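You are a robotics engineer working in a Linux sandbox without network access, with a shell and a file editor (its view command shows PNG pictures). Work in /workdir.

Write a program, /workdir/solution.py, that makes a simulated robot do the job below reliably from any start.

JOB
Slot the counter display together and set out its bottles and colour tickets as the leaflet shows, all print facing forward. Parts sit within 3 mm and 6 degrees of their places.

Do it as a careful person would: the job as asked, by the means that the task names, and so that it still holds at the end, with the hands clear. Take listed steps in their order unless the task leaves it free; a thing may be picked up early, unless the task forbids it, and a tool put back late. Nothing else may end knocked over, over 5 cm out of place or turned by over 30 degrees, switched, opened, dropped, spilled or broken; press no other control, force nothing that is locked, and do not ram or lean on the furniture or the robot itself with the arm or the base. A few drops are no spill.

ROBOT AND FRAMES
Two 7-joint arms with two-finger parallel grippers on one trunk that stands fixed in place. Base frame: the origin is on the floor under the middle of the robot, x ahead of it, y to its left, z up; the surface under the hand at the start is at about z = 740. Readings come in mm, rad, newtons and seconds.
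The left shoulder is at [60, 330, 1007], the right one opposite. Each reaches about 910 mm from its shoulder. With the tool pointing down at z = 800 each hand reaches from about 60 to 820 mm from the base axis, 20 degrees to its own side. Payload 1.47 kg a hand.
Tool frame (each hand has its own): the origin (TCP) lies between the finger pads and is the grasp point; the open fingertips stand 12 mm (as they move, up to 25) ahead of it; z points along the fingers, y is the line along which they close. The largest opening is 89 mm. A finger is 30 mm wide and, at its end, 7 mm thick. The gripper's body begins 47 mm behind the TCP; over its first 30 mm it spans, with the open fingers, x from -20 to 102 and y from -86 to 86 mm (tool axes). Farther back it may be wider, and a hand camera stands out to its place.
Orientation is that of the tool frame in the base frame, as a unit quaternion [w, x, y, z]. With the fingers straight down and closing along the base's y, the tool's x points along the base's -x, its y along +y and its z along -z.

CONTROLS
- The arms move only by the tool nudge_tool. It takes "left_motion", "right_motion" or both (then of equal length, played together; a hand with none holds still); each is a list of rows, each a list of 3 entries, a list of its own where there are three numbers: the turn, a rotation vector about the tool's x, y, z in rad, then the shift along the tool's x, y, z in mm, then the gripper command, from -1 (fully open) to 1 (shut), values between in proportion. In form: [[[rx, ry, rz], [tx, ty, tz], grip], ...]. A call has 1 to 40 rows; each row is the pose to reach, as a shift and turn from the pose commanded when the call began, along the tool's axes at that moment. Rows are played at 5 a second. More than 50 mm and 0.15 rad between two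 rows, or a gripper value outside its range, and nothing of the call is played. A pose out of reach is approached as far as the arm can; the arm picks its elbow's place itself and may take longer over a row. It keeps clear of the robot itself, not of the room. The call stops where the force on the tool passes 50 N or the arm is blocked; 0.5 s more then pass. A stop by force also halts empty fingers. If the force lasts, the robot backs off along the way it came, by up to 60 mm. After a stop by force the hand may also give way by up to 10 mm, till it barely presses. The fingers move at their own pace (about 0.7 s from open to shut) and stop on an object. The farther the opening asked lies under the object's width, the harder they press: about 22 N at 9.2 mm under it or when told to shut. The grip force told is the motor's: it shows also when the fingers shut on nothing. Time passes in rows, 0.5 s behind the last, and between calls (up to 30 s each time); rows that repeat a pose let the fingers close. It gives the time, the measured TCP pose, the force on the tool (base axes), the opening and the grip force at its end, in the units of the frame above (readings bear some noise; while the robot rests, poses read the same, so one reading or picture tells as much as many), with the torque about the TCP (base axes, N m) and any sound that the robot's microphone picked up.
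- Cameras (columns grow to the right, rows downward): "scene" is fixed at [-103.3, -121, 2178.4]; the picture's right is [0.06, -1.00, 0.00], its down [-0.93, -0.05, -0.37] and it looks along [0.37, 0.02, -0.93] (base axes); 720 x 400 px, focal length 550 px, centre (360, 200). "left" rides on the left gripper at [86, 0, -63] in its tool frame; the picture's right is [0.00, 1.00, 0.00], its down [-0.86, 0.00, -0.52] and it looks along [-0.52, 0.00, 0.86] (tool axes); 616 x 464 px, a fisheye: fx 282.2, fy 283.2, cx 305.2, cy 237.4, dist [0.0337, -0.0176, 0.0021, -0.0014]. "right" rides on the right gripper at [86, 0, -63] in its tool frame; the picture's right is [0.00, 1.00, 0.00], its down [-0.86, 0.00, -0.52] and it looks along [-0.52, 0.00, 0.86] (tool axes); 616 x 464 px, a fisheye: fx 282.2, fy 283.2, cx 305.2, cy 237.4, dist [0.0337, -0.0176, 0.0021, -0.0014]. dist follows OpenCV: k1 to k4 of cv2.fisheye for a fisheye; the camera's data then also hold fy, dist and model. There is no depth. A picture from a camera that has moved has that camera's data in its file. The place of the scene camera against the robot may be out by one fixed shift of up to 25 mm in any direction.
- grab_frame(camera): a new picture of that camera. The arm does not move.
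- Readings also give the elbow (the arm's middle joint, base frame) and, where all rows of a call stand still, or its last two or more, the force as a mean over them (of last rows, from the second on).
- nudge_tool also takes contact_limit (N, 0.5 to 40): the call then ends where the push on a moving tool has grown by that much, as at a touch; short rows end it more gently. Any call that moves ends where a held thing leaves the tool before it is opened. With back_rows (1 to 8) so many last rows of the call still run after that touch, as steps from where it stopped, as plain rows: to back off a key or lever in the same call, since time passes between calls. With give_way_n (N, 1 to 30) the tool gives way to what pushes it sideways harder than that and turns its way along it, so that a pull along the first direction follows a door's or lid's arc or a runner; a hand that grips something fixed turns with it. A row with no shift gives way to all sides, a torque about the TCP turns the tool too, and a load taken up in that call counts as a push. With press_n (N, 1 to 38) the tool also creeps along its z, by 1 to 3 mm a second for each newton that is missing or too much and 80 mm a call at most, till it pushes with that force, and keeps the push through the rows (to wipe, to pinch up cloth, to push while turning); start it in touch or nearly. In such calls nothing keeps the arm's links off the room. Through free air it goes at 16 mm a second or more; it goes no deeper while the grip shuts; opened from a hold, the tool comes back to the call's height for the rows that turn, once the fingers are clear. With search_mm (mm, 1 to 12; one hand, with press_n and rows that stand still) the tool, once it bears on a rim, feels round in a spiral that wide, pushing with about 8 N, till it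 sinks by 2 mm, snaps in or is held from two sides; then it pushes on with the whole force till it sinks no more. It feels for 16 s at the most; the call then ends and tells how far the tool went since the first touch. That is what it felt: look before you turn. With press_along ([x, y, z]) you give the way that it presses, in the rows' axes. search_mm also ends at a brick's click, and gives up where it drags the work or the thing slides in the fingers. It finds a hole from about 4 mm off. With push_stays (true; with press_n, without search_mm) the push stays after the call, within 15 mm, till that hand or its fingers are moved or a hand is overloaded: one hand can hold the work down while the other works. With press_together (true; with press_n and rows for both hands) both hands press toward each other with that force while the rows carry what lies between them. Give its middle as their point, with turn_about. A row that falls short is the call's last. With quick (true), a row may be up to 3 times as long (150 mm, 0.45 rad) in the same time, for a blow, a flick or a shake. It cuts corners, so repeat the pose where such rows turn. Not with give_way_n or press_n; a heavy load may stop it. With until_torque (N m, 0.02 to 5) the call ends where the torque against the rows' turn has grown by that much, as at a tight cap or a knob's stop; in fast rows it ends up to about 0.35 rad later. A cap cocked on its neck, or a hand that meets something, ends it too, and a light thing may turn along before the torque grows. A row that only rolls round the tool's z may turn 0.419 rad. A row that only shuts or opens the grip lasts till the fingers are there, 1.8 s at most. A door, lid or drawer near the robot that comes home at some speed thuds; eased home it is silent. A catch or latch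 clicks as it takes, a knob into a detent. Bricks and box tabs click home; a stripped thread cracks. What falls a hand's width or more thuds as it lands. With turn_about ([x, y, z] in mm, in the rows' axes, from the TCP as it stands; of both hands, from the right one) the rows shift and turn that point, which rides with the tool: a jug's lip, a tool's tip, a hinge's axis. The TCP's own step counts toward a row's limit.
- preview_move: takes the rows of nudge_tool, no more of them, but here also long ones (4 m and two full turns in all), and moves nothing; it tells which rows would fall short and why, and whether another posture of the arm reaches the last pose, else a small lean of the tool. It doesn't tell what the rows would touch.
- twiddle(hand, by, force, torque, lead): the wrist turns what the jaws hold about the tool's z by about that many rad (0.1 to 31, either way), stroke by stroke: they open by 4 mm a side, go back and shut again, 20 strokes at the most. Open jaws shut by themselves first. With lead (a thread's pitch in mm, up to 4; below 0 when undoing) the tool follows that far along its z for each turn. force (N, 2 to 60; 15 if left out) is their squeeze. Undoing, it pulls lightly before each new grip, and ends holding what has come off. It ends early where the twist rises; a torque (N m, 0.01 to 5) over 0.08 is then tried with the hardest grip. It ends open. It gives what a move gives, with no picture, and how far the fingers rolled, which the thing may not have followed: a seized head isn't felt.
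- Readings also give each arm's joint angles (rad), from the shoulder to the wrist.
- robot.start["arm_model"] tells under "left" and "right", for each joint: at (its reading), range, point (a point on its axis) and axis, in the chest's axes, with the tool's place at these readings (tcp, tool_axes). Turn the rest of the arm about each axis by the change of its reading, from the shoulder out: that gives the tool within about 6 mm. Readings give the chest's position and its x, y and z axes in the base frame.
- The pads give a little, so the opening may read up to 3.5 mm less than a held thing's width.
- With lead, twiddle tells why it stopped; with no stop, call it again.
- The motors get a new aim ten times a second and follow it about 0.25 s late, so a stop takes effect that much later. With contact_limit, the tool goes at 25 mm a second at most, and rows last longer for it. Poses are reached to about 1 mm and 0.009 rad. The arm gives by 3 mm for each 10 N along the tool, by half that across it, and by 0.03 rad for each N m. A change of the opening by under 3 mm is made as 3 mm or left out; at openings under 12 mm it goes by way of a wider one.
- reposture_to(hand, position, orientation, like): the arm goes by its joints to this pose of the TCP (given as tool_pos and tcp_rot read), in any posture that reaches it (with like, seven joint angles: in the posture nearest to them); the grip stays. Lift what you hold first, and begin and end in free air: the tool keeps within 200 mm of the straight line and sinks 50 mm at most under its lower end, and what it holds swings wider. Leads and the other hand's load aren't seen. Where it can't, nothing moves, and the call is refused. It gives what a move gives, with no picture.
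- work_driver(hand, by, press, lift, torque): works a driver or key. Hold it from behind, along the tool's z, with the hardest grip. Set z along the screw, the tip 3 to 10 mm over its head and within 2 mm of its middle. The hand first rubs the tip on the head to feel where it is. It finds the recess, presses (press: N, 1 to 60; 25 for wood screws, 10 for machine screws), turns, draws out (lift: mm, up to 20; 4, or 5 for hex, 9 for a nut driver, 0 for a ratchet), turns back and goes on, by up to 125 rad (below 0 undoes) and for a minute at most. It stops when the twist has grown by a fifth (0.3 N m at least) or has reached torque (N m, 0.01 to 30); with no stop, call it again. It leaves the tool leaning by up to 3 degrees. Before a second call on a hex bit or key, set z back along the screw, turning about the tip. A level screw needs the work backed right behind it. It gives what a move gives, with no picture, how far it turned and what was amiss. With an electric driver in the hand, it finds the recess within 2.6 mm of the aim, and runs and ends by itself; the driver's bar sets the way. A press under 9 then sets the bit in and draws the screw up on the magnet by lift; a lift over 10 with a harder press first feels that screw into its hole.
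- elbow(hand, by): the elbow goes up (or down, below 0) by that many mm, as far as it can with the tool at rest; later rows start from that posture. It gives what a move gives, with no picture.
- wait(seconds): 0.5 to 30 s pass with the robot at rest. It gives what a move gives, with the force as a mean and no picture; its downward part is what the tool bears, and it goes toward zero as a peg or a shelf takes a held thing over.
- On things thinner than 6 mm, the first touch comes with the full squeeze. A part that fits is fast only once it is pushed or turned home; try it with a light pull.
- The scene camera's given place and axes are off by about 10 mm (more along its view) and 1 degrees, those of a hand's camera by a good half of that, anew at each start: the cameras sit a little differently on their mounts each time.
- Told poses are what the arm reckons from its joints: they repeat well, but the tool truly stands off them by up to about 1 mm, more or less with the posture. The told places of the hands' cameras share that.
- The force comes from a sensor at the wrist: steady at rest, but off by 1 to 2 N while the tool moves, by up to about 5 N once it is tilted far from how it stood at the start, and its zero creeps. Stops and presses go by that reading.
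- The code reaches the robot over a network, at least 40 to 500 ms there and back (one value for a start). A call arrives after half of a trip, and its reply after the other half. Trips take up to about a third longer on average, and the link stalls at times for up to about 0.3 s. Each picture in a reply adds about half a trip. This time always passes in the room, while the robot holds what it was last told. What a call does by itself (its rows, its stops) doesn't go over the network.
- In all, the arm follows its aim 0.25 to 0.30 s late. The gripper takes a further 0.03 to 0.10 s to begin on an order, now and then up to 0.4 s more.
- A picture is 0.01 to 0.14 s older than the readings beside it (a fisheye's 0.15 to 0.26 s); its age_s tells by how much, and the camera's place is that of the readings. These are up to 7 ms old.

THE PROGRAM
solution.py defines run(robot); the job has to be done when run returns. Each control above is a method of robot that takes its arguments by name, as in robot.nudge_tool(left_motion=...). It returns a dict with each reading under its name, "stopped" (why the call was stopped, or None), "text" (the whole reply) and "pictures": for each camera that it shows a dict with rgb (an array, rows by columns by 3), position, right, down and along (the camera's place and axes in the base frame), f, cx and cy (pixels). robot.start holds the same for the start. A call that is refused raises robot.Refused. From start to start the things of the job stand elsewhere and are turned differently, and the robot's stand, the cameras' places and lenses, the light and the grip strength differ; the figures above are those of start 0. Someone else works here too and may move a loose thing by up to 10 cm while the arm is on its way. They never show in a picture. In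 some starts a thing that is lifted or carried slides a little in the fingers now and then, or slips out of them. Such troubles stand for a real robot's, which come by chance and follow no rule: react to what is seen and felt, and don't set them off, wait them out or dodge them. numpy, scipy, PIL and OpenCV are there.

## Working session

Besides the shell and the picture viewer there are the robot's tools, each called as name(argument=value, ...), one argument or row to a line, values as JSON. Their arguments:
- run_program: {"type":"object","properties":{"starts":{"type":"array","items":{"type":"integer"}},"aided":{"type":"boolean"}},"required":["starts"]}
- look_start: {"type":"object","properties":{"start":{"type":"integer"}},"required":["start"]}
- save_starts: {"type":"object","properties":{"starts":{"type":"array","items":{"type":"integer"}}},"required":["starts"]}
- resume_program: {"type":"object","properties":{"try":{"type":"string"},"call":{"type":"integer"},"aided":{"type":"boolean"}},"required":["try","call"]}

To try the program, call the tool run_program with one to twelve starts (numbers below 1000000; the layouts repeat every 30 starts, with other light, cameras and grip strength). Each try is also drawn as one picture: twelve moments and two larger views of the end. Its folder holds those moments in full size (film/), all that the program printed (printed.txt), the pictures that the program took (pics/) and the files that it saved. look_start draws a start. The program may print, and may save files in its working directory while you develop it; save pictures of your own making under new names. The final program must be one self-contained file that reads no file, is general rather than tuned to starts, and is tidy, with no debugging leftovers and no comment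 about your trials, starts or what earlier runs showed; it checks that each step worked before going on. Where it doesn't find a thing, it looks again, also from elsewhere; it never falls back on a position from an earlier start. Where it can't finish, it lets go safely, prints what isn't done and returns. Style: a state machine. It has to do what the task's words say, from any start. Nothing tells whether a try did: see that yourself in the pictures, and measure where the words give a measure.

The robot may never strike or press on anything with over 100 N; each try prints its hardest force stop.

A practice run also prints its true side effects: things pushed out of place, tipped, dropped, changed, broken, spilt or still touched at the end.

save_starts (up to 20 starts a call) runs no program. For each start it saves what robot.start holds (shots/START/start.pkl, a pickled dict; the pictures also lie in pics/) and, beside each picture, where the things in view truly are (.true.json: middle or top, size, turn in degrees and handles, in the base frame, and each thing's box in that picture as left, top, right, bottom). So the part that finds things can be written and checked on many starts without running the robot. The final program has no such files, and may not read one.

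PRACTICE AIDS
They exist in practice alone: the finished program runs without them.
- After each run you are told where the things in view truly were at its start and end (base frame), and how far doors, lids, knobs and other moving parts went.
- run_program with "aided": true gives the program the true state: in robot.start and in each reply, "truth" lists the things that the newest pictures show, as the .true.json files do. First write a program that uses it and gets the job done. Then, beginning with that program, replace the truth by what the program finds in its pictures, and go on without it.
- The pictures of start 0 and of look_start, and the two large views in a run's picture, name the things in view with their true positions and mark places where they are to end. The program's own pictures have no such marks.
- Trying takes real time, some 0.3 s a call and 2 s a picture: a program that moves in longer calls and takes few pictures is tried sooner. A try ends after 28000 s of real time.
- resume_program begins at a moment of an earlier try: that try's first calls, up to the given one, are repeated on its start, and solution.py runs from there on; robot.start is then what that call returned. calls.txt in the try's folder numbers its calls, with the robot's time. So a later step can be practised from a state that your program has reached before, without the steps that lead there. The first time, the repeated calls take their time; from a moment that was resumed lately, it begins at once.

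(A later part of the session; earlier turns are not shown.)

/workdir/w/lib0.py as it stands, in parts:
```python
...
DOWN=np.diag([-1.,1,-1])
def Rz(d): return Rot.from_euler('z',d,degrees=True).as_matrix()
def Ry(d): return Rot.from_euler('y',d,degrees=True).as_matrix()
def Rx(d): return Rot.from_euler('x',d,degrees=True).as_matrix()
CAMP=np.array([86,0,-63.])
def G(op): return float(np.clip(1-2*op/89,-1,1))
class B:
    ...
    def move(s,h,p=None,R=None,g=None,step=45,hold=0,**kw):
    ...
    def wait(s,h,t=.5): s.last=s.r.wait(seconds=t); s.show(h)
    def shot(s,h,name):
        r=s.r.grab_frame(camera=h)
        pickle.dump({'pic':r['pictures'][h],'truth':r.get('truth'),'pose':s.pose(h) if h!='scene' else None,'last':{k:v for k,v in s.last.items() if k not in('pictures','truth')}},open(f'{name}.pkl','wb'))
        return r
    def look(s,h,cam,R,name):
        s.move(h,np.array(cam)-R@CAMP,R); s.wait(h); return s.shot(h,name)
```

View /workdir/w/a.png

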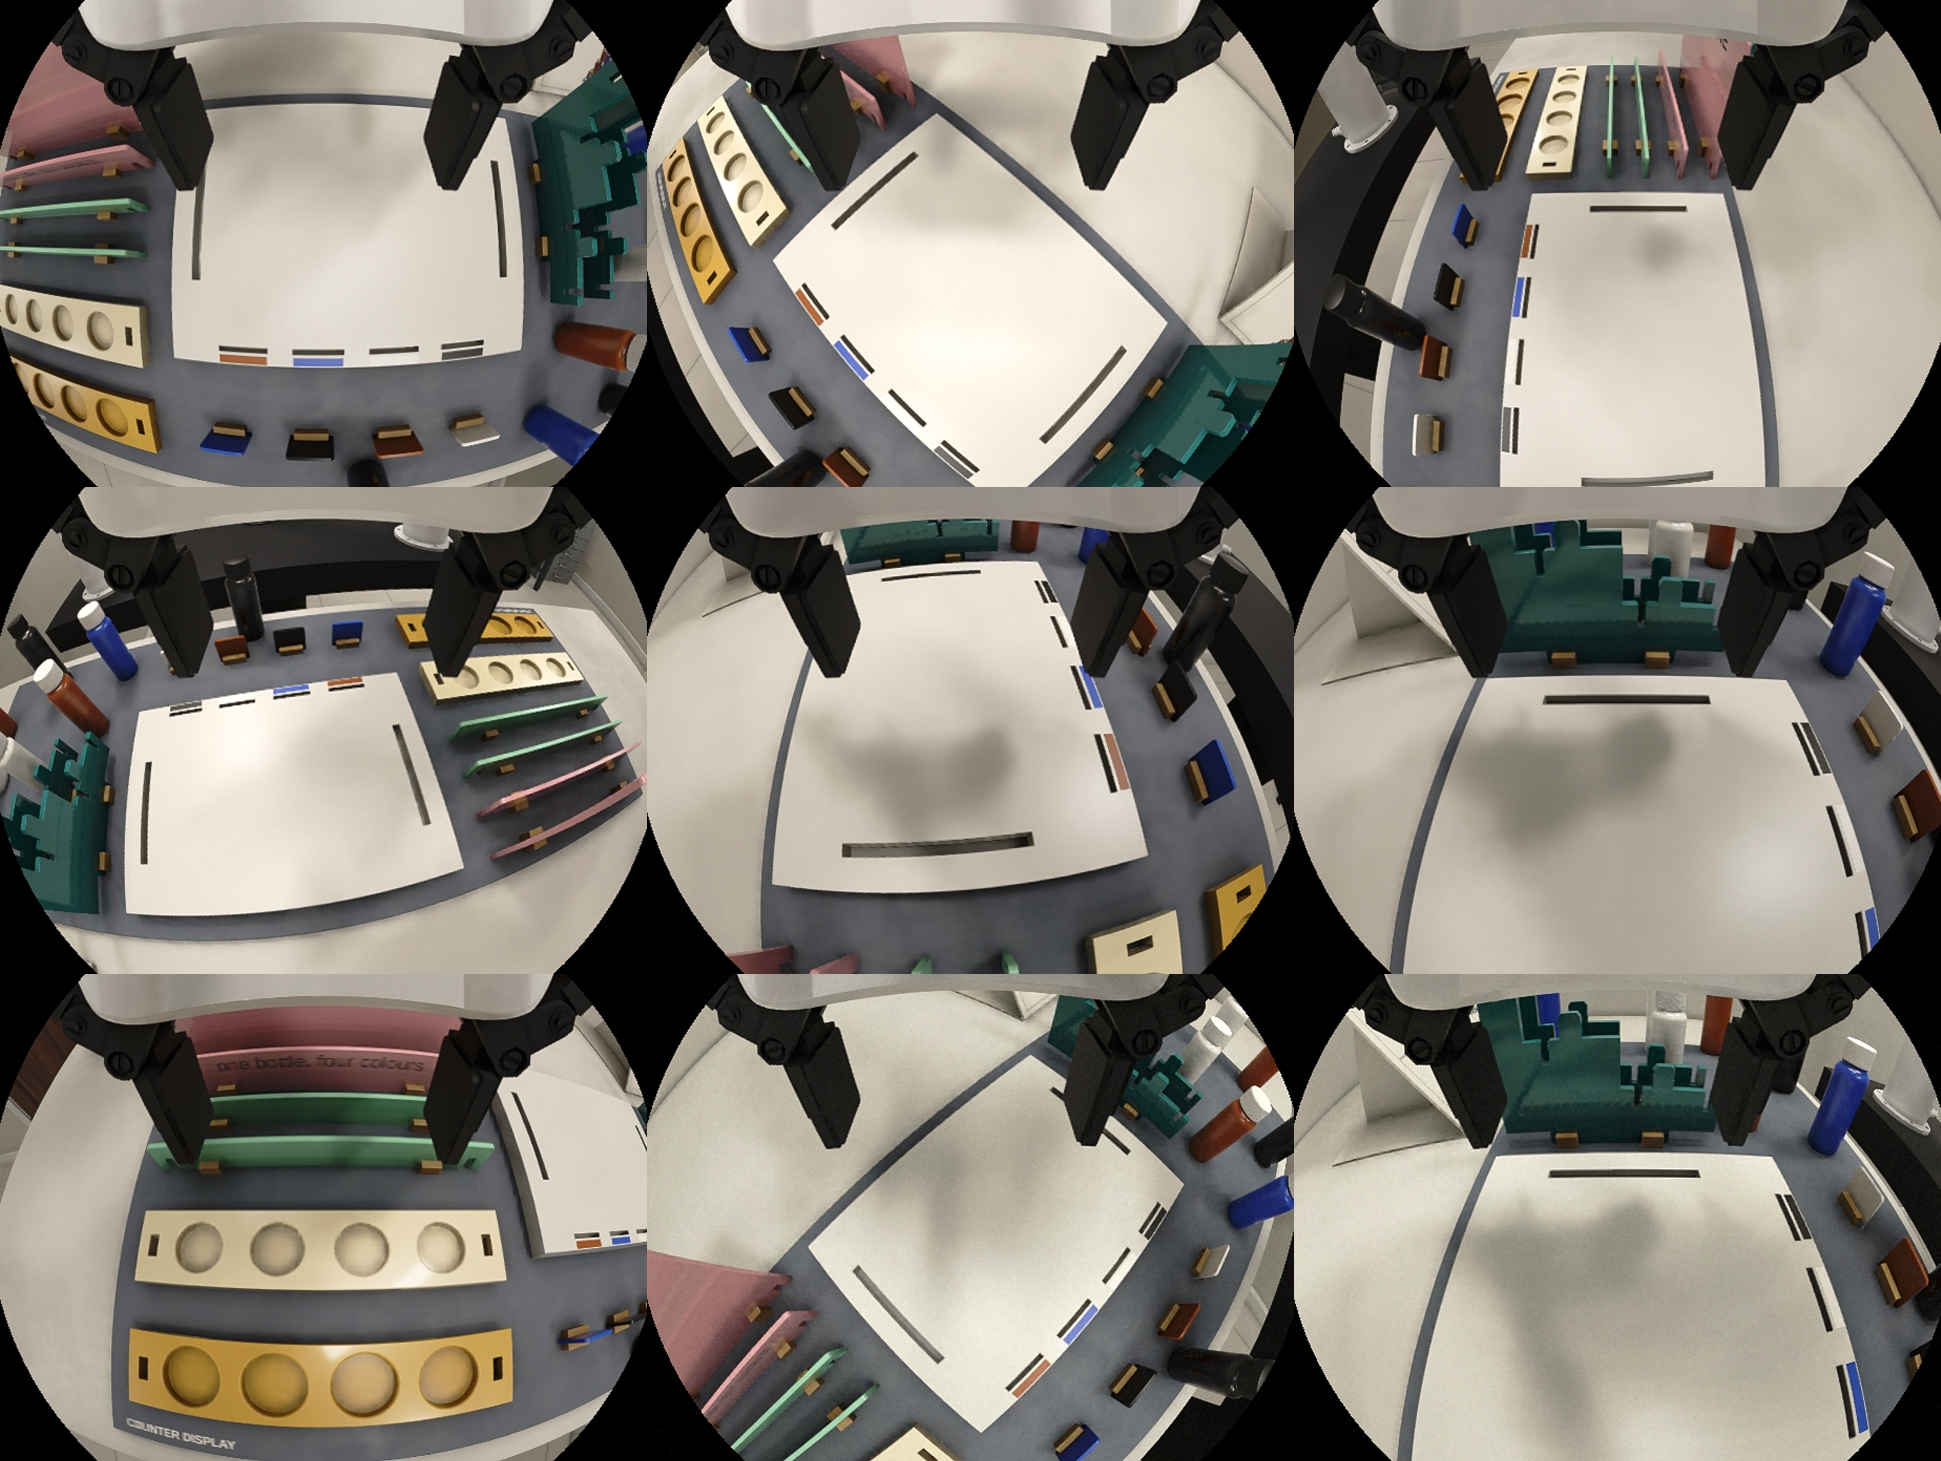

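```bash
cd /workdir; cat > w/vis0.py <<'E'
import numpy as np, pickle, cv2
from scipy.spatial.transform import Rotation as Rot
from scipy.optimize import least_squares
from scipy.ndimage import map_coordinates
class View:
    def __init__(s,pic,mount=None):
        s.rgb=pic['rgb']; s.p0=np.array(pic['position'],float)
        R=np.array([pic['right'],pic['down'],pic['along']],float).T
        u,_,vt=np.linalg.svd(R); s.R0=u@vt
        s.f=np.array([pic['f'],pic.get('fy',pic['f'])]); s.c=np.array([pic['cx'],pic['cy']]); s.k=pic.get('dist')
        s.img=cv2.GaussianBlur(s.rgb.astype(np.float32),(0,0),.7)
        s.set(np.zeros(6) if mount is None else mount)
    def set(s,m):
        s.p=s.p0+s.R0@m[:3]; s.R=s.R0@Rot.from_rotvec(m[3:]).as_matrix()
    def proj(s,P):
        q=(np.asarray(P,float)-s.p)@s.R
        if s.k is None: return q[...,:2]/q[...,2:]*s.f+s.c
        r=np.hypot(q[...,0],q[...,1])+1e-9; t=np.arctan2(r,q[...,2]); t2=np.minimum(t,1.4)**2; k=s.k
        return q[...,:2]*(t*(1+t2*(k[0]+t2*(k[1]+t2*(k[2]+t2*k[3]))))/r)[...,None]*s.f+s.c
    def ray(s,uv):
        q=(np.asarray(uv,float)-s.c)/s.f; d=np.hypot(q[...,0],q[...,1])+1e-9; t=d.copy(); k=s.k
        for _ in range(8):
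            t2=t*t; t=d/(1+t2*(k[0]+t2*(k[1]+t2*(k[2]+t2*k[3]))))
        return np.concatenate([q*(np.sin(t)/d)[...,None],np.cos(t)[...,None]],-1)@s.R.T
    def ortho(s,o,a,b,na,nb):
        P=np.asarray(o,float)+np.arange(na)[None,:,None]*np.asarray(a,float)+np.arange(nb)[:,None,None]*np.asarray(b,float)
        uv=s.proj(P).astype(np.float32)
        return cv2.remap(s.rgb,uv[...,0],uv[...,1],cv2.INTER_CUBIC)
def load(f,m=None):
    d=pickle.load(open(f,'rb')); v=View(d['pic'],m); v.d=d; return v
def grid(v,o,ax,ay,w,h,sc,step=10):
    """ortho picture; ax/ay = signed axis (1,2,3) for columns / rows, o = top left corner"""
    a=np.eye(3)[abs(ax)-1]*np.sign(ax); b=np.eye(3)[abs(ay)-1]*np.sign(ay)
    im=np.ascontiguousarray(v.ortho(o,a/sc,b/sc,int(w*sc),int(h*sc))[...,::-1]); ov=im.copy()
    for t in range(0,w,step): cv2.line(ov,(int(t*sc),0),(int(t*sc),9999),(0,0,255),1)
    for t in range(0,h,step): cv2.line(ov,(0,int(t*sc)),(9999,int(t*sc)),(0,0,255),1)
    im=cv2.addWeighted(im,.75,ov,.25,0)
    for t in range(0,w,step): cv2.putText(im,'%g'%(o[abs(ax)-1]+np.sign(ax)*t),(int(t*sc)+1,11),0,.38,(0,255,255),1)
    for t in range(0,h,step): cv2.putText(im,'%g'%(o[abs(ay)-1]+np.sign(ay)*t),(0,int(t*sc)+11),0,.38,(255,0,255),1)
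    return im
E
cd w; python3 -c "
from vis0 import *
v=load('../runs/004_start0/L1.pkl')
cv2.imwrite('a.png',grid(v,[660,160,760],-2,-1,310,310,4))
"
```

```text
(no output)
```

View /workdir/w/a.png

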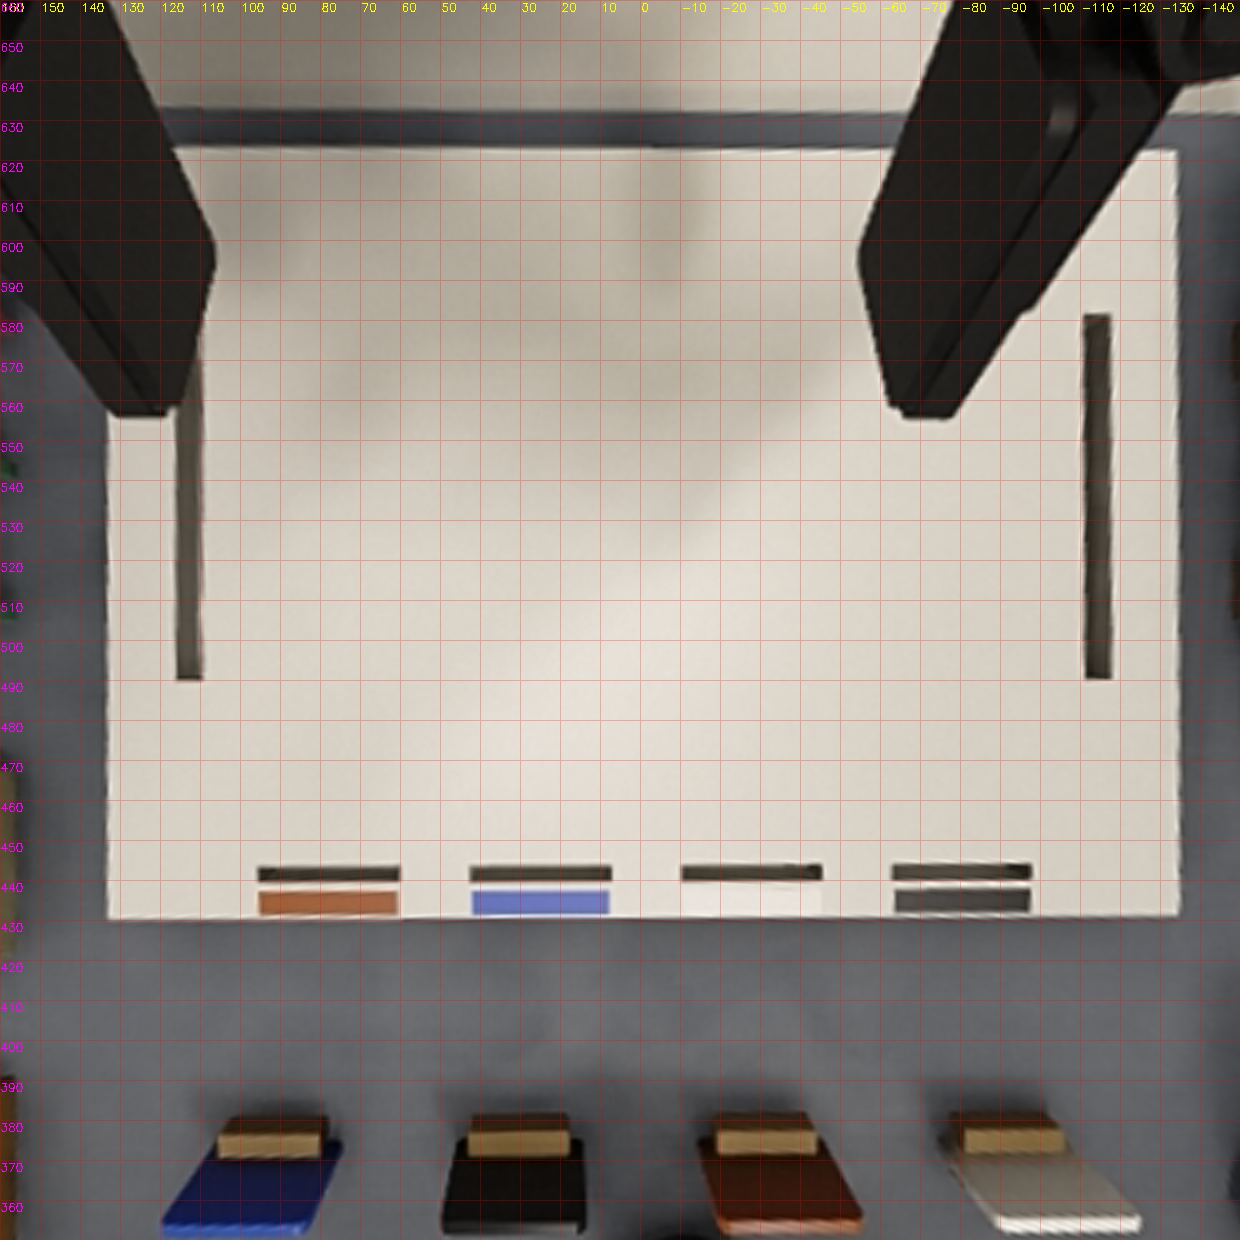

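```bash
cd /workdir/w; cat >> vis0.py <<'E'

def finger_mask(v):
    g=cv2.GaussianBlur(v.rgb.max(2),(0,0),1.5)
    m=np.zeros(g.shape,np.uint8)
    for poly in ([(190,288),(215,288),(232,345),(200,425),(60,464),(0,464),(0,420),(130,350)],[(435,288),(410,288),(395,345),(420,425),(560,464),(616,464),(616,420),(490,350)],[(0,420),(616,420),(616,464),(0,464)]):
        cv2.fillPoly(m,[np.array(poly)],1)
    m=cv2.dilate(m,np.ones((41,41),np.uint8))
    yy,xx=np.mgrid[:464,:616]; m|=(np.hypot(xx-v.c[0],yy-v.c[1])>300)
    return m>0
def seek(v,P,N,rng,pol):
    """edge points P with outward normals N (3D); returns measured pixel, normal, strength"""
    uv=v.proj(P); 
    t=v.proj(P+N[1]*.1)-uv; t/=np.linalg.norm(t,axis=1,keepdims=True)+1e-12
    n=np.stack([-t[:,1],t[:,0]],1); n*=np.sign((n*(v.proj(P+N[0]*.1)-uv)).sum(1))[:,None]
    s=np.arange(-rng,rng+.01,.25)
    q=uv[:,None]+s[None,:,None]*n[:,None]
    g=v.img.mean(2)
    f=lambda q: map_coordinates(g,[q[...,1],q[...,0]],order=3 if rng<3 else 1,mode='nearest')
    d=(f(q+.5*n[:,None])-f(q-.5*n[:,None]))*pol[:,None]
    i=np.clip(d.argmax(1),1,len(s)-2); r=np.arange(len(P))
    a,b,c=d[r,i-1],d[r,i],d[r,i+1]
    off=s[i]+.25*np.clip(.5*(a-c)/(a-2*b+c-1e-9),-1,1)
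    return uv+off[:,None]*n,n,b*(np.abs(off)<rng-.3)
E
cat > cal0.py <<'E'
from vis0 import *
def rect(cx,cy,hx,hy,z,pol,nx,ny,sides='+x-x+y-y'):
    out=[]
    for s in (1,-1):
        if ('+x' if s>0 else '-x') in sides:
            for t in np.linspace(-1,1,ny+2)[1:-1]: out.append([cx+s*hx,cy+t*hy,z,s,0,0,0,1,0,pol])
        if ('+y' if s>0 else '-y') in sides:
            for t in np.linspace(-1,1,nx+2)[1:-1]: out.append([cx+t*hx,cy+s*hy,z,0,s,0,1,0,0,pol])
    return out
names='hx hy sx sy shx shy tx tp thx thy'.split()
def model(g):
    hx,hy,sx,sy,shx,shy,tx,tp,thx,thy=g
    o=rect(0,0,hx,hy,0,-1,20,28)
    for s in(1,-1): o+=rect(sx,s*sy,shx,shy,0,1,12,2)
    for k in(-1.5,-.5,.5,1.5): o+=rect(tx,k*tp,thx,thy,0,1,1,5)
    return np.array(o)
D='../runs/004_start0/'
V=[(0,load(D+f'L{i}.pkl')) for i in range(8)]+[(1,load(D+f'R{i}.pkl')) for i in range(7)]
for h,v in V: v.mask=finger_mask(v)
x=np.r_[527,0,760,0, [96,134,9,113.5,45.7,3.5,-85,52.8,2,17.8], np.zeros(12), np.zeros(6*len(V))]
def world(x):
    M=model(x[4:14]); R=Rot.from_euler('z',x[3]).as_matrix()
    return M[:,:3]@R.T+x[:3],M[:,3:6]@R.T,M[:,6:9]@R.T,M[:,9]
def setv(x):
    for i,(h,v) in enumerate(V): v.set(x[14+6*h:20+6*h]+x[26+6*i:32+6*i])
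for it,rng in enumerate((22,14,8,4,2.5,2,2)):
    setv(x); P,N,T,pol=world(x); obs=[]
    for h,v in V:
        m,n,st=seek(v,P,(N,T),rng,pol)
        u=np.clip(v.proj(P).round().astype(int),0,[615,463])
        ok=(st>8)&~v.mask[u[:,1],u[:,0]]&(u.min(1)>3)
        outer=np.arange(len(P))<96
        ok&=~outer|(((v.p-P)*N).sum(1)<0)
        if it<2: ok&=outer|(np.arange(len(P))<96+56)
        obs.append((ok,m[ok],n[ok]))
    x0=x.copy()
    def res(x):
        setv(x); P=world(x)[0]
        r=[((v.proj(P[ok])-m)*n).sum(1) for (h,v),(ok,m,n) in zip(V,obs)]
        res.r=r
        return np.concatenate(r+[(x[4:14]-x0[4:14])*(50 if it<3 else .01),(x[26:].reshape(-1,6)/np.array([.4,.4,.4,.002,.002,.002])).ravel()*.5,(x[14:26].reshape(-1,6)/np.array([5,5,5,.01,.01,.01])).ravel()*.3])
    x=least_squares(res,x,loss='soft_l1',f_scale=.5,x_scale='jac',max_nfev=15).x; res(x)
    print(rng,np.median(np.abs(np.concatenate(res.r))).round(3),x[:4].round(3))
np.set_printoptions(suppress=True,linewidth=150)
print(dict(zip(names,x[4:14].round(2).tolist())))
print(x[14:26].reshape(2,6).round(4))
for i,r in enumerate(res.r): print(i,len(r),np.median(np.abs(r)).round(2),(x[26+6*i:32+6*i]*[1,1,1,1e3,1e3,1e3]).round(2))
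np.save('cal0.npy',x)
E
time python3 cal0.py
```

```text
22 0.441 [ 5.28335e+02 -6.70000e-01  7.59551e+02  1.00000e-03]
14 0.195 [ 5.31984e+02 -4.86700e+00  7.62418e+02  3.00000e-03]
8 0.18 [ 5.32260e+02 -5.10900e+00  7.65246e+02 -2.00000e-03]
4 0.172 [ 5.3233e+02 -4.7160e+00  7.6682e+02 -1.0000e-03]
2.5 0.104 [532.374  -4.716 766.816  -0.   ]
2 0.104 [532.374  -4.717 766.816  -0.   ]
2 0.104 [532.374  -4.717 766.816  -0.   ]
{'hx': 95.0, 'hy': 132.02, 'sx': 9.05, 'sy': 112.03, 'shx': 45.39, 'shy': 3.4, 'tx': -83.94, 'tp': 51.95, 'thx': 1.98, 'thy': 17.46}
[[-2.3577  5.5846 -3.1468 -0.0036 -0.0063  0.001 ]
 [-4.0685 -1.2084 -6.4234 -0.0003 -0.0047  0.0057]]
0 192 0.12 [ 0.   -0.15  0.03 -1.34 -0.57 -0.3 ]
1 153 0.1 [-0.06 -0.13 -0.08 -0.13 -0.47  0.3 ]
2 175 0.05 [ 0.08  0.06  0.15  0.76 -1.74 -0.42]
3 163 0.13 [-0.12  0.04 -0.08  1.52  0.12 -0.19]
4 198 0.1 [ 0.19 -0.03  0.    1.06  0.74  0.57]
5 128 0.12 [-0.03 -0.02 -0.13 -0.9   0.3  -0.3 ]
6 95 0.11 [-0.2   0.25  0.02 -1.59  0.3  -0.12]
7 198 0.09 [0.12 0.02 0.08 0.4  0.91 0.5 ]
8 160 0.1 [-0.07  0.2   0.1  -0.17 -0.43 -0.24]
9 149 0.13 [-0.08  0.12  0.22  1.26 -2.08  0.66]
10 156 0.08 [ 0.07 -0.06  0.19  0.27 -0.01 -0.13]
11 174 0.13 [ 0.11 -0.17 -0.18 -1.25  0.87  0.03]
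12 105 0.13 [-0.18 -0.05 -0.02 -0.4   0.3   0.19]
13 177 0.13 [ 0.08 -0.12 -0.19 -0.37  0.26 -0.77]
14 181 0.1 [ 0.06  0.08 -0.12  0.69  0.46  0.31]
real	0m7.682s
user	0m12.774s
sys	0m0.176s
```

```bash
cd /workdir
cd w; python3 -c "
from vis0 import *
x=np.load('cal0.npy')
v=load('../runs/003_start0/panel0.pkl',x[14:20])
a=grid(v,[650,-172,900],-1,-3,190,160,5)
v=load('../runs/004_start0/L6.pkl',x[14:20]+x[26+36:32+36])
b=grid(v,[650,-172,900],-1,-3,190,160,5)
cv2.imwrite('a.png',np.hstack([a,b]))
"
```

```text
(no output)
```

View /workdir/w/a.png

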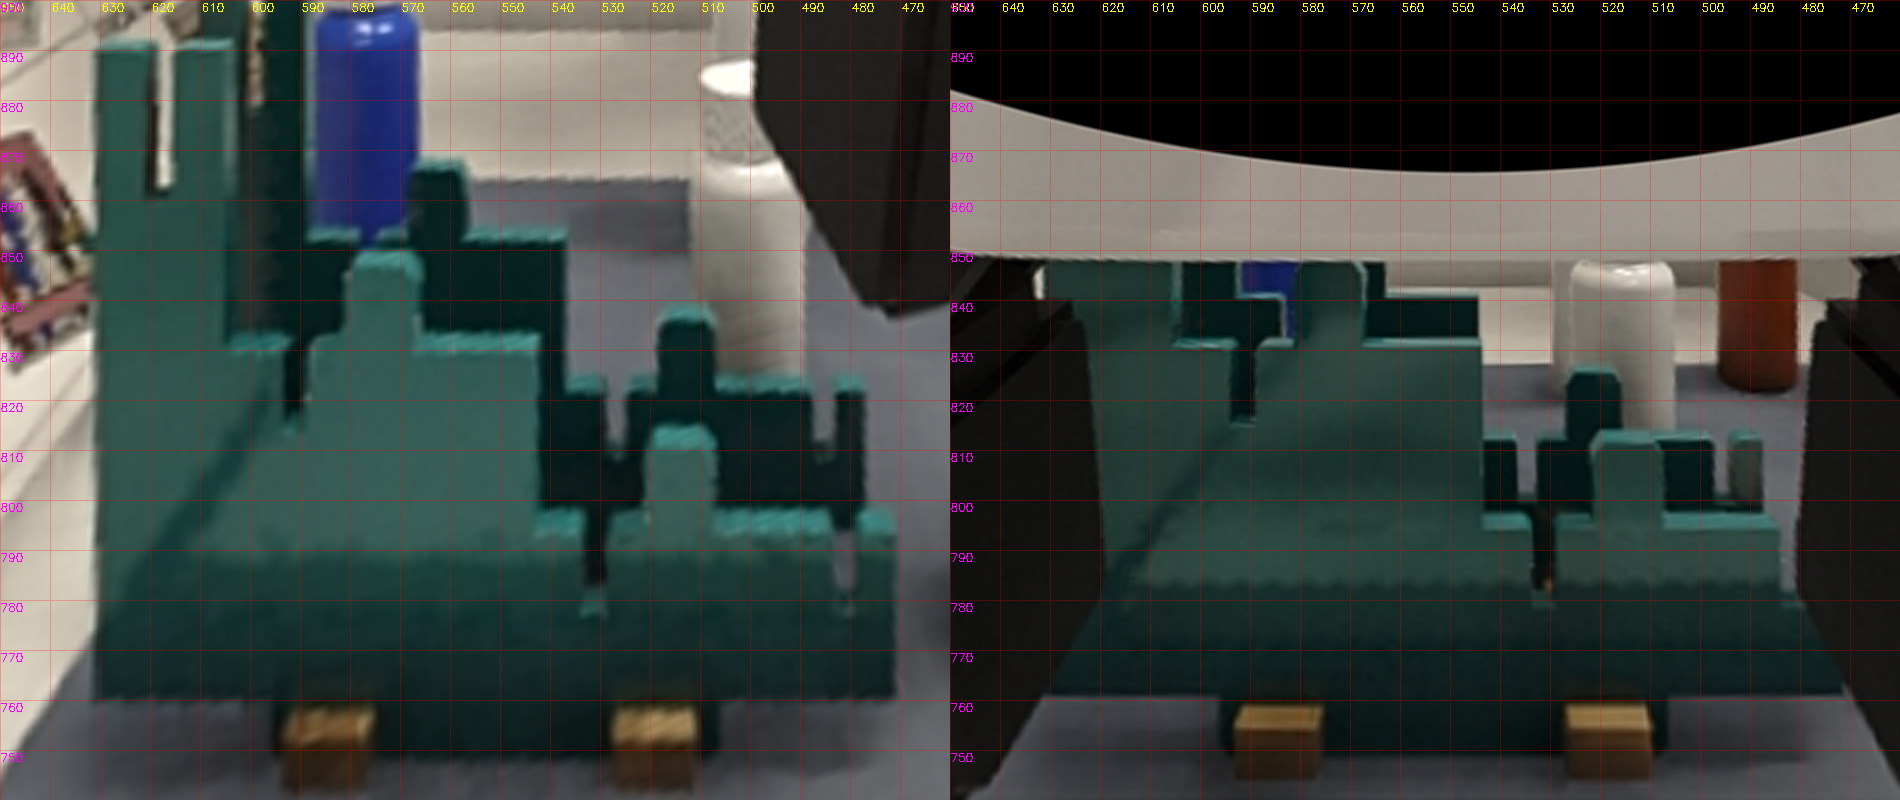

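```bash
cd /workdir
cd w; python3 -c "
from vis0 import *
x=np.load('cal0.npy'); m=x[14:20]
v=load('../runs/004_start0/L9.pkl',m)
a=grid(v,[490,420,760.5],-2,-1,270,160,4)
v=load('../runs/003_start0/tier0.pkl',m)
b=grid(v,[490,420,760.5],-2,-1,270,160,4)
v=load('../runs/003_start0/rail0.pkl',m)
c=grid(v,[512,420,790],-2,-3,270,50,4)
cv2.imwrite('a.png',np.vstack([a,b[300:],c]))
v=load('../runs/003_start0/tick0.pkl',m)
a=grid(v,[384.5,110,790],-2,-3,130,50,6)
v=load('../runs/004_start0/L3.pkl',m+x[26+18:32+18])
b=grid(v,[640,220,758],-2,-1,130,140,6)
cv2.imwrite('b.png',np.vstack([a,b]))
"
```

```text
(no output)
```

View /workdir/w/a.png

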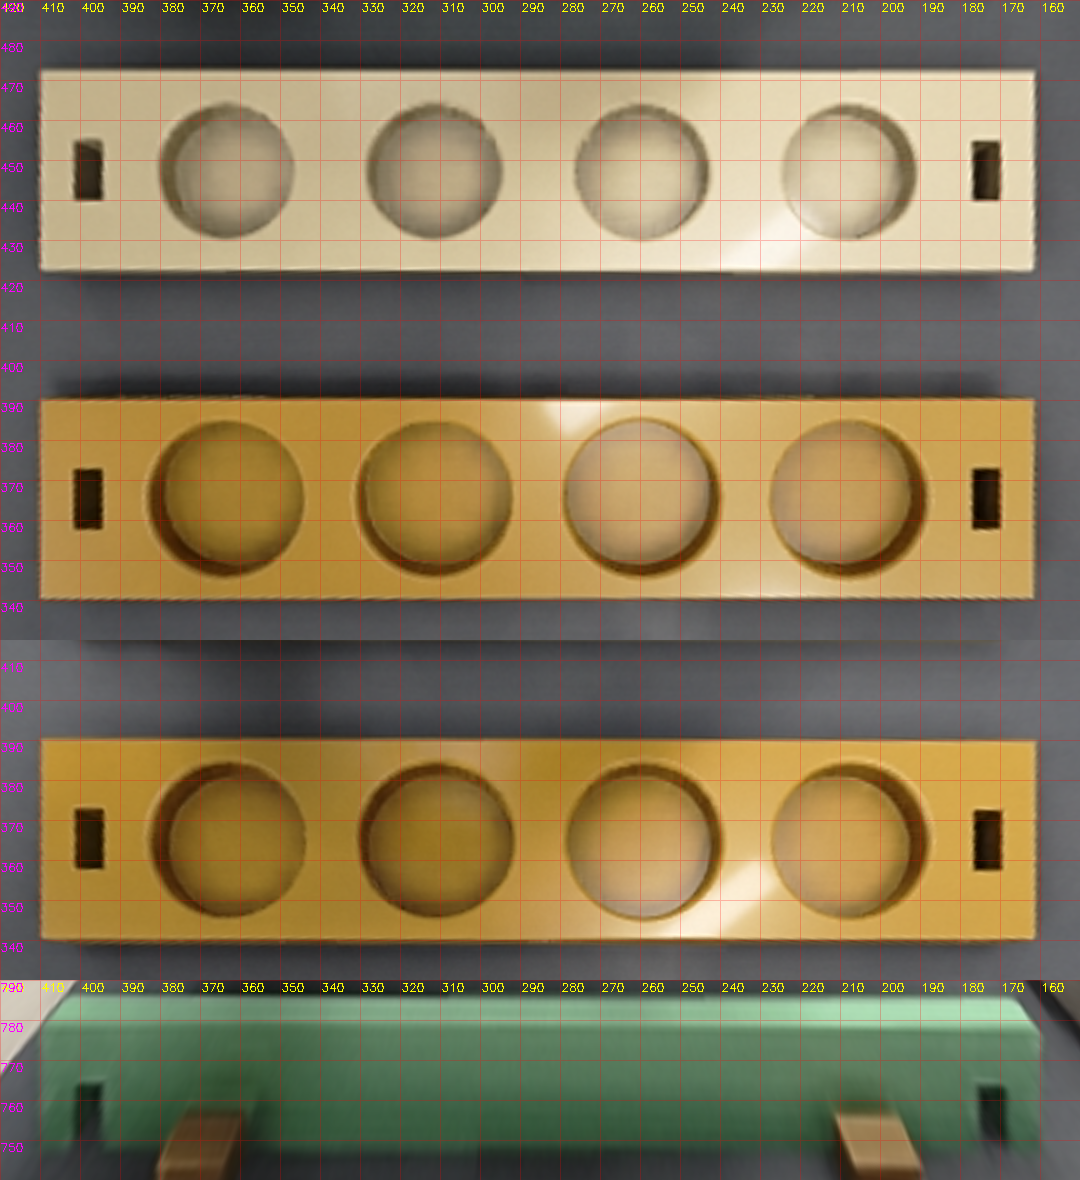

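View /workdir/w/b.png

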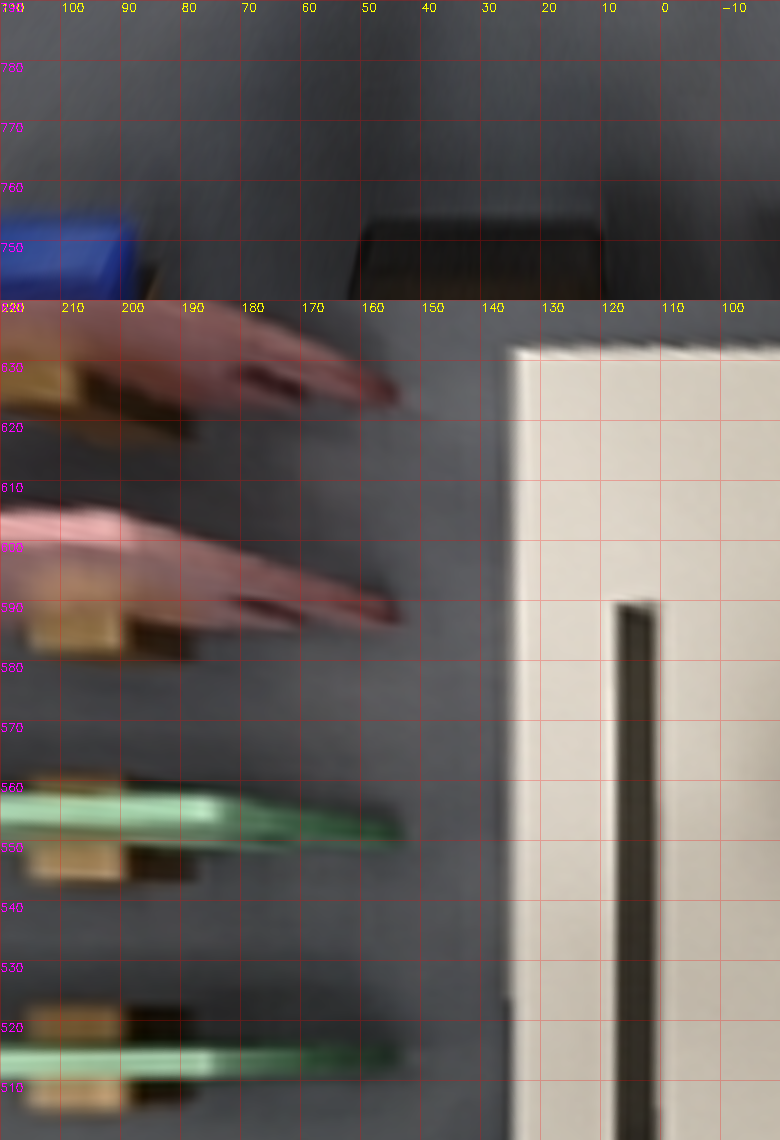

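```bash
cd /workdir
cat w/lib0.py > solution.py; cat >> solution.py <<'E'
def run(robot):
    import sys
    out=sys.stdout; sys.stdout=open('log.txt','w')
    b=B(robot)
    b.move('right',[450,-150,1100],DOWN)
    b.move('left',[450,300,1150],DOWN)
    Rl=Rz(0)@Rx(-59)@Rz(-90)@DOWN
    b.move('left',[450,300,1200],Rz(90)@DOWN)
    Rl=Rx(-80)@Rz(90)@DOWN
    Rl=Rx(-110)@Rz(90)@DOWN
    b.move('left',np.array([450,100,1200])-Rl@CAMP,Rl)
    for k,(yaw,g) in enumerate(((0,-1),(0,1),(-90,1),(-90,G(30)),(-90,-1))):
        b.move('right',[450,-150,1100],Rz(yaw)@DOWN,g=g,hold=5); b.wait('right'); b.shot('left',f'g{k}')
    b.move('left',[450,300,1200],Rz(90)@DOWN)
    b.move('right',[450,-330,1100],DOWN)
    def pv(h,poses):
        p0,R0=b.cmd[h]
        rows=[[list(Rot.from_matrix(R0.T@R).as_rotvec()),list(R0.T@(np.array(p)-p0)),-1] for p,R in poses]
        r=robot.preview_move(**{h+'_motion':rows}); print({k:v for k,v in r.items()},file=out)
    pv('left',[([x,330,880],Rz(90)@DOWN) for x in (700,740,750,760,765,770,775,780,790)])
    pv('right',[([x,-330,880],DOWN) for x in (700,740,750,760,765,770,775,780,790)])
    pv('right',[([500,-330,1000],Rz(a)@DOWN) for a in (30,60,90,120)])
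    pv('right',[([500,-330,1000],Rz(-30)@DOWN)])
    sys.stdout.flush(); sys.stdout=out
E
```

```text
(no output)
```

run_program(
  starts=[0],
)

```text
start 0: the program ran to its end; ended at 39 s after 25 calls; force stops 0; side effects: none; picture: runs/005_start0/film.png
truly, at the start (base frame, mm): stepped side panel middle [552.0, -175.0, 819.0], turned -90.0 degrees; stepped side panel middle [552.0, -221.0, 819.0], turned -90.0 degrees; tall header sign middle [625.0, 285.0, 828.0], turned -90.0 degrees; low front sign middle [590.0, 285.0, 770.0], turned -90.0 degrees; cross rail middle [552.0, 285.0, 764.0], turned -90.0 degrees; cross rail middle [514.0, 285.0, 764.0], turned -90.0 degrees; cream display tier middle [448.0, 285.0, 754.0], turned -90.0 degrees; small dummy bottle middle [436.0, -205.0, 800.0], turned 144.0 degrees; small dummy bottle middle [358.0, -181.0, 800.0], turned -90.0 degrees; small dummy bottle middle [499.0, -267.0, 800.0], turned 12.0 degrees; small dummy bottle middle [334.0, -17.0, 800.0], turned 128.0 degrees; gold display tier middle [366.0, 285.0, 754.0], turned -90.0 degrees; tall dummy bottle middle [409.0, -408.0, 812.0], turned -12.0 degrees; tall dummy bottle middle [626.0, -328.0, 812.0], turned -16.0 degrees; tall dummy bottle middle [490.0, -390.0, 812.0], turned 96.0 degrees; tall dummy bottle middle [348.0, -301.0, 812.0], turned -115.0 degrees
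truly, at the end (base frame, mm): stepped side panel middle [552.0, -175.0, 819.0], turned -90.0 degrees; stepped side panel middle [552.0, -221.0, 819.0], turned -90.0 degrees; tall header sign middle [625.0, 285.0, 828.0], turned -90.0 degrees; low front sign middle [590.0, 285.0, 770.0], turned -90.0 degrees; cross rail middle [552.0, 285.0, 764.0], turned -90.0 degrees; cross rail middle [514.0, 285.0, 764.0], turned -90.0 degrees; cream display tier middle [448.0, 285.0, 754.0], turned -90.0 degrees; small dummy bottle middle [436.0, -205.0, 800.0], turned 144.0 degrees; small dummy bottle middle [358.0, -181.0, 800.0], turned -90.0 degrees; small dummy bottle middle [499.0, -267.0, 800.0], turned 12.0 degrees; small dummy bottle middle [334.0, -17.0, 800.0], turned 128.0 degrees; gold display tier middle [366.0, 285.0, 754.0], turned -90.0 degrees; tall dummy bottle middle [409.0, -408.0, 812.0], turned -12.0 degrees; tall dummy bottle middle [626.0, -328.0, 812.0], turned -16.0 degrees; tall dummy bottle middle [490.0, -390.0, 812.0], turned 96.0 degrees; tall dummy bottle middle [348.0, -301.0, 812.0], turned -115.0 degrees
{'stopped': None, 'text': 'left hand would fall short: row 8, 9 (row 8: the arm is stretched; short by 7.0 mm and 0.0 rad; no clear posture reaches the last pose from here; it does with the tool turned by [0.0, -0.262, 0.0] rad about the base axes)', 'left hand would fall short': 'row 8, 9 (row 8: the arm is stretched; short by 7.0 mm and 0.0 rad; no clear posture reaches the last pose from here; it does with the tool turned by [0.0, -0.262, 0.0] rad about the base axes)', 'pictures': {}}
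{'stopped': None, 'text': 'right hand would fall short: row 8, 9 (row 8: joint 1, 7 at its end (1 is at the shoulder); short by 7.0 mm and 0.0 rad; no clear posture reaches the last pose from here; it does with the tool turned by [0.0, -0.262, 0.0] rad about the base axes)', 'right hand would fall short': 'row 8, 9 (row 8: joint 1, 7 at its end (1 is at the shoulder); short by 7.0 mm and 0.0 rad; no clear posture reaches the last pose from here; it does with the tool turned by [0.0, -0.262, 0.0] rad about the base axes)', 'pictures': {}}
{'stopped': None, 'text': 'right hand would fall short: row 2, 3, 4 (row 2: joint 7 at its end (1 is at the shoulder); short by 0.0 mm and 0.14 rad; another posture of the arm reaches the last pose)', 'right hand would fall short': 'row 2, 3, 4 (row 2: joint 7 at its end (1 is at the shoulder); short by 0.0 mm and 0.14 rad; another posture of the arm reaches the last pose)', 'pictures': {}}
{'stopped': None, 'text': 'every row is in reach', 'every row is in reach': '', 'pictures': {}}
```

```bash
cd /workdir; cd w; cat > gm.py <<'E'
from vis0 import *
x=np.load('cal0.npy'); m=x[14:20]
ims=[]
for k,(w0,w) in zip((0,2,3,4),((-110,220),(-90,180),(-90,180),(-100,200))):
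    v=load(f'../runs/005_start0/g{k}.pkl',m); p=np.array(v.d['last']['right_tool_pos'])
    v.p=v.p-p
    if k==0: ims.append(grid(v,[80,0,310],-1,-3,200,350,2.6,20))
    else: ims.append(grid(v,[-w0,0,310],-1,-3,w,350,2.6,20))
cv2.imwrite('a.png',np.hstack(ims))
E
python3 gm.py
```

```text
(no output)
```

View /workdir/w/a.png

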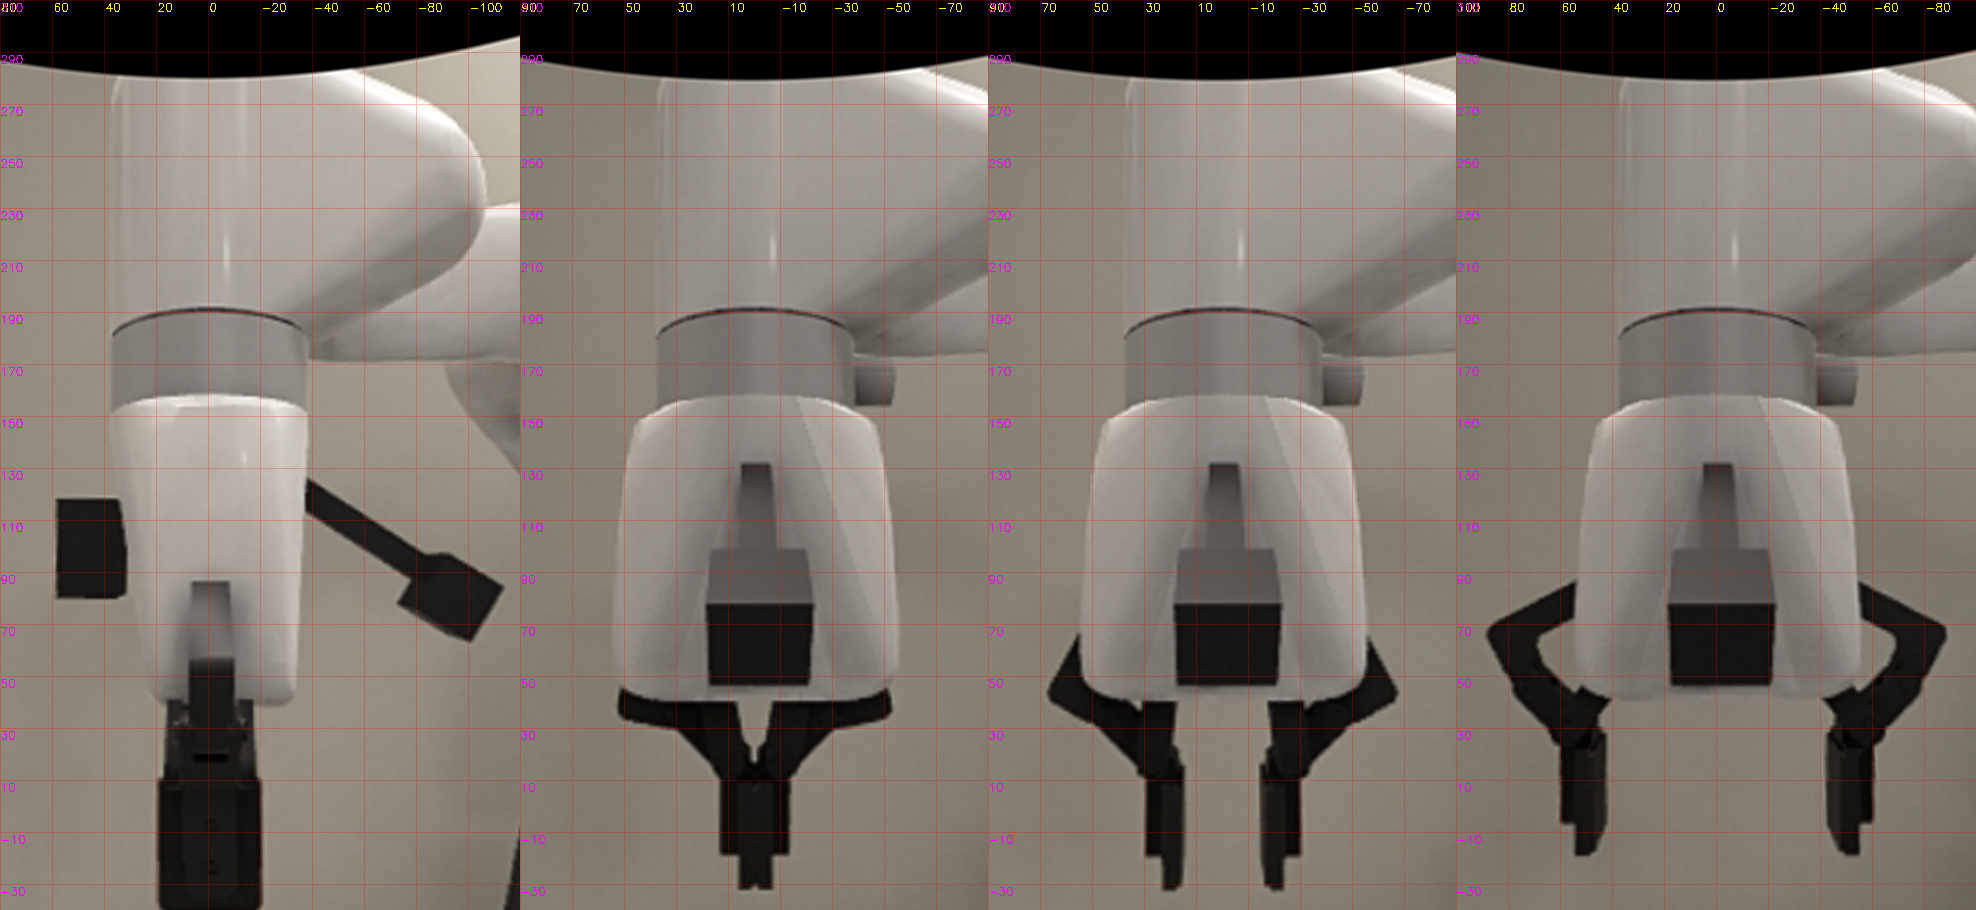

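```bash
cd /workdir
cat w/lib0.py > solution.py; cat >> solution.py <<'E'
def run(robot):
    import sys
    out=sys.stdout; sys.stdout=open('log.txt','w')
    b=B(robot); h='right'
    b.move('left',[450,300,1100],Rz(90)@DOWN)
    b.move(h,[560,-175,1000],DOWN,g=G(24))
    b.move(h,[560,-175,870]); b.move(h,[560,-175,830],step=15); b.move(h,g=1,hold=3)
    b.move(h,[560,-175,860],step=10)
    b.move(h,[549,-117,865])
    b.look('left',[520,130,930],Rz(270)@Ry(-10)@DOWN,'p0') if 0 else None
    b.shot(h,'own0')
    for dx,dy in ((0,0),(0,.7),(0,1.3),(0,2),(0,-.7),(0,-1.3),(0,-2),(1,0),(2,0),(3,0),(-1,0),(-2,0),(-3,0)):
        print('--',dx,dy)
        b.move(h,[549+dx,-117+dy,853])
        r=b.move(h,[549+dx,-117+dy,834],step=2,contact_limit=8); print('    at',r[h+'_tool_pos'])
        b.move(h,b.cmd[h][0]*[1,1,0]+[0,0,853])
    print(r['text'])
    b.move(h,[549,-117,853]); b.move(h,[549,-117,834],step=2,contact_limit=8)
    b.move(h,g=G(24),hold=2); b.move(h,[549,-117,950]); b.shot(h,'own1')
    sys.stdout.flush(); sys.stdout=out
E
```

```text
(no output)
```

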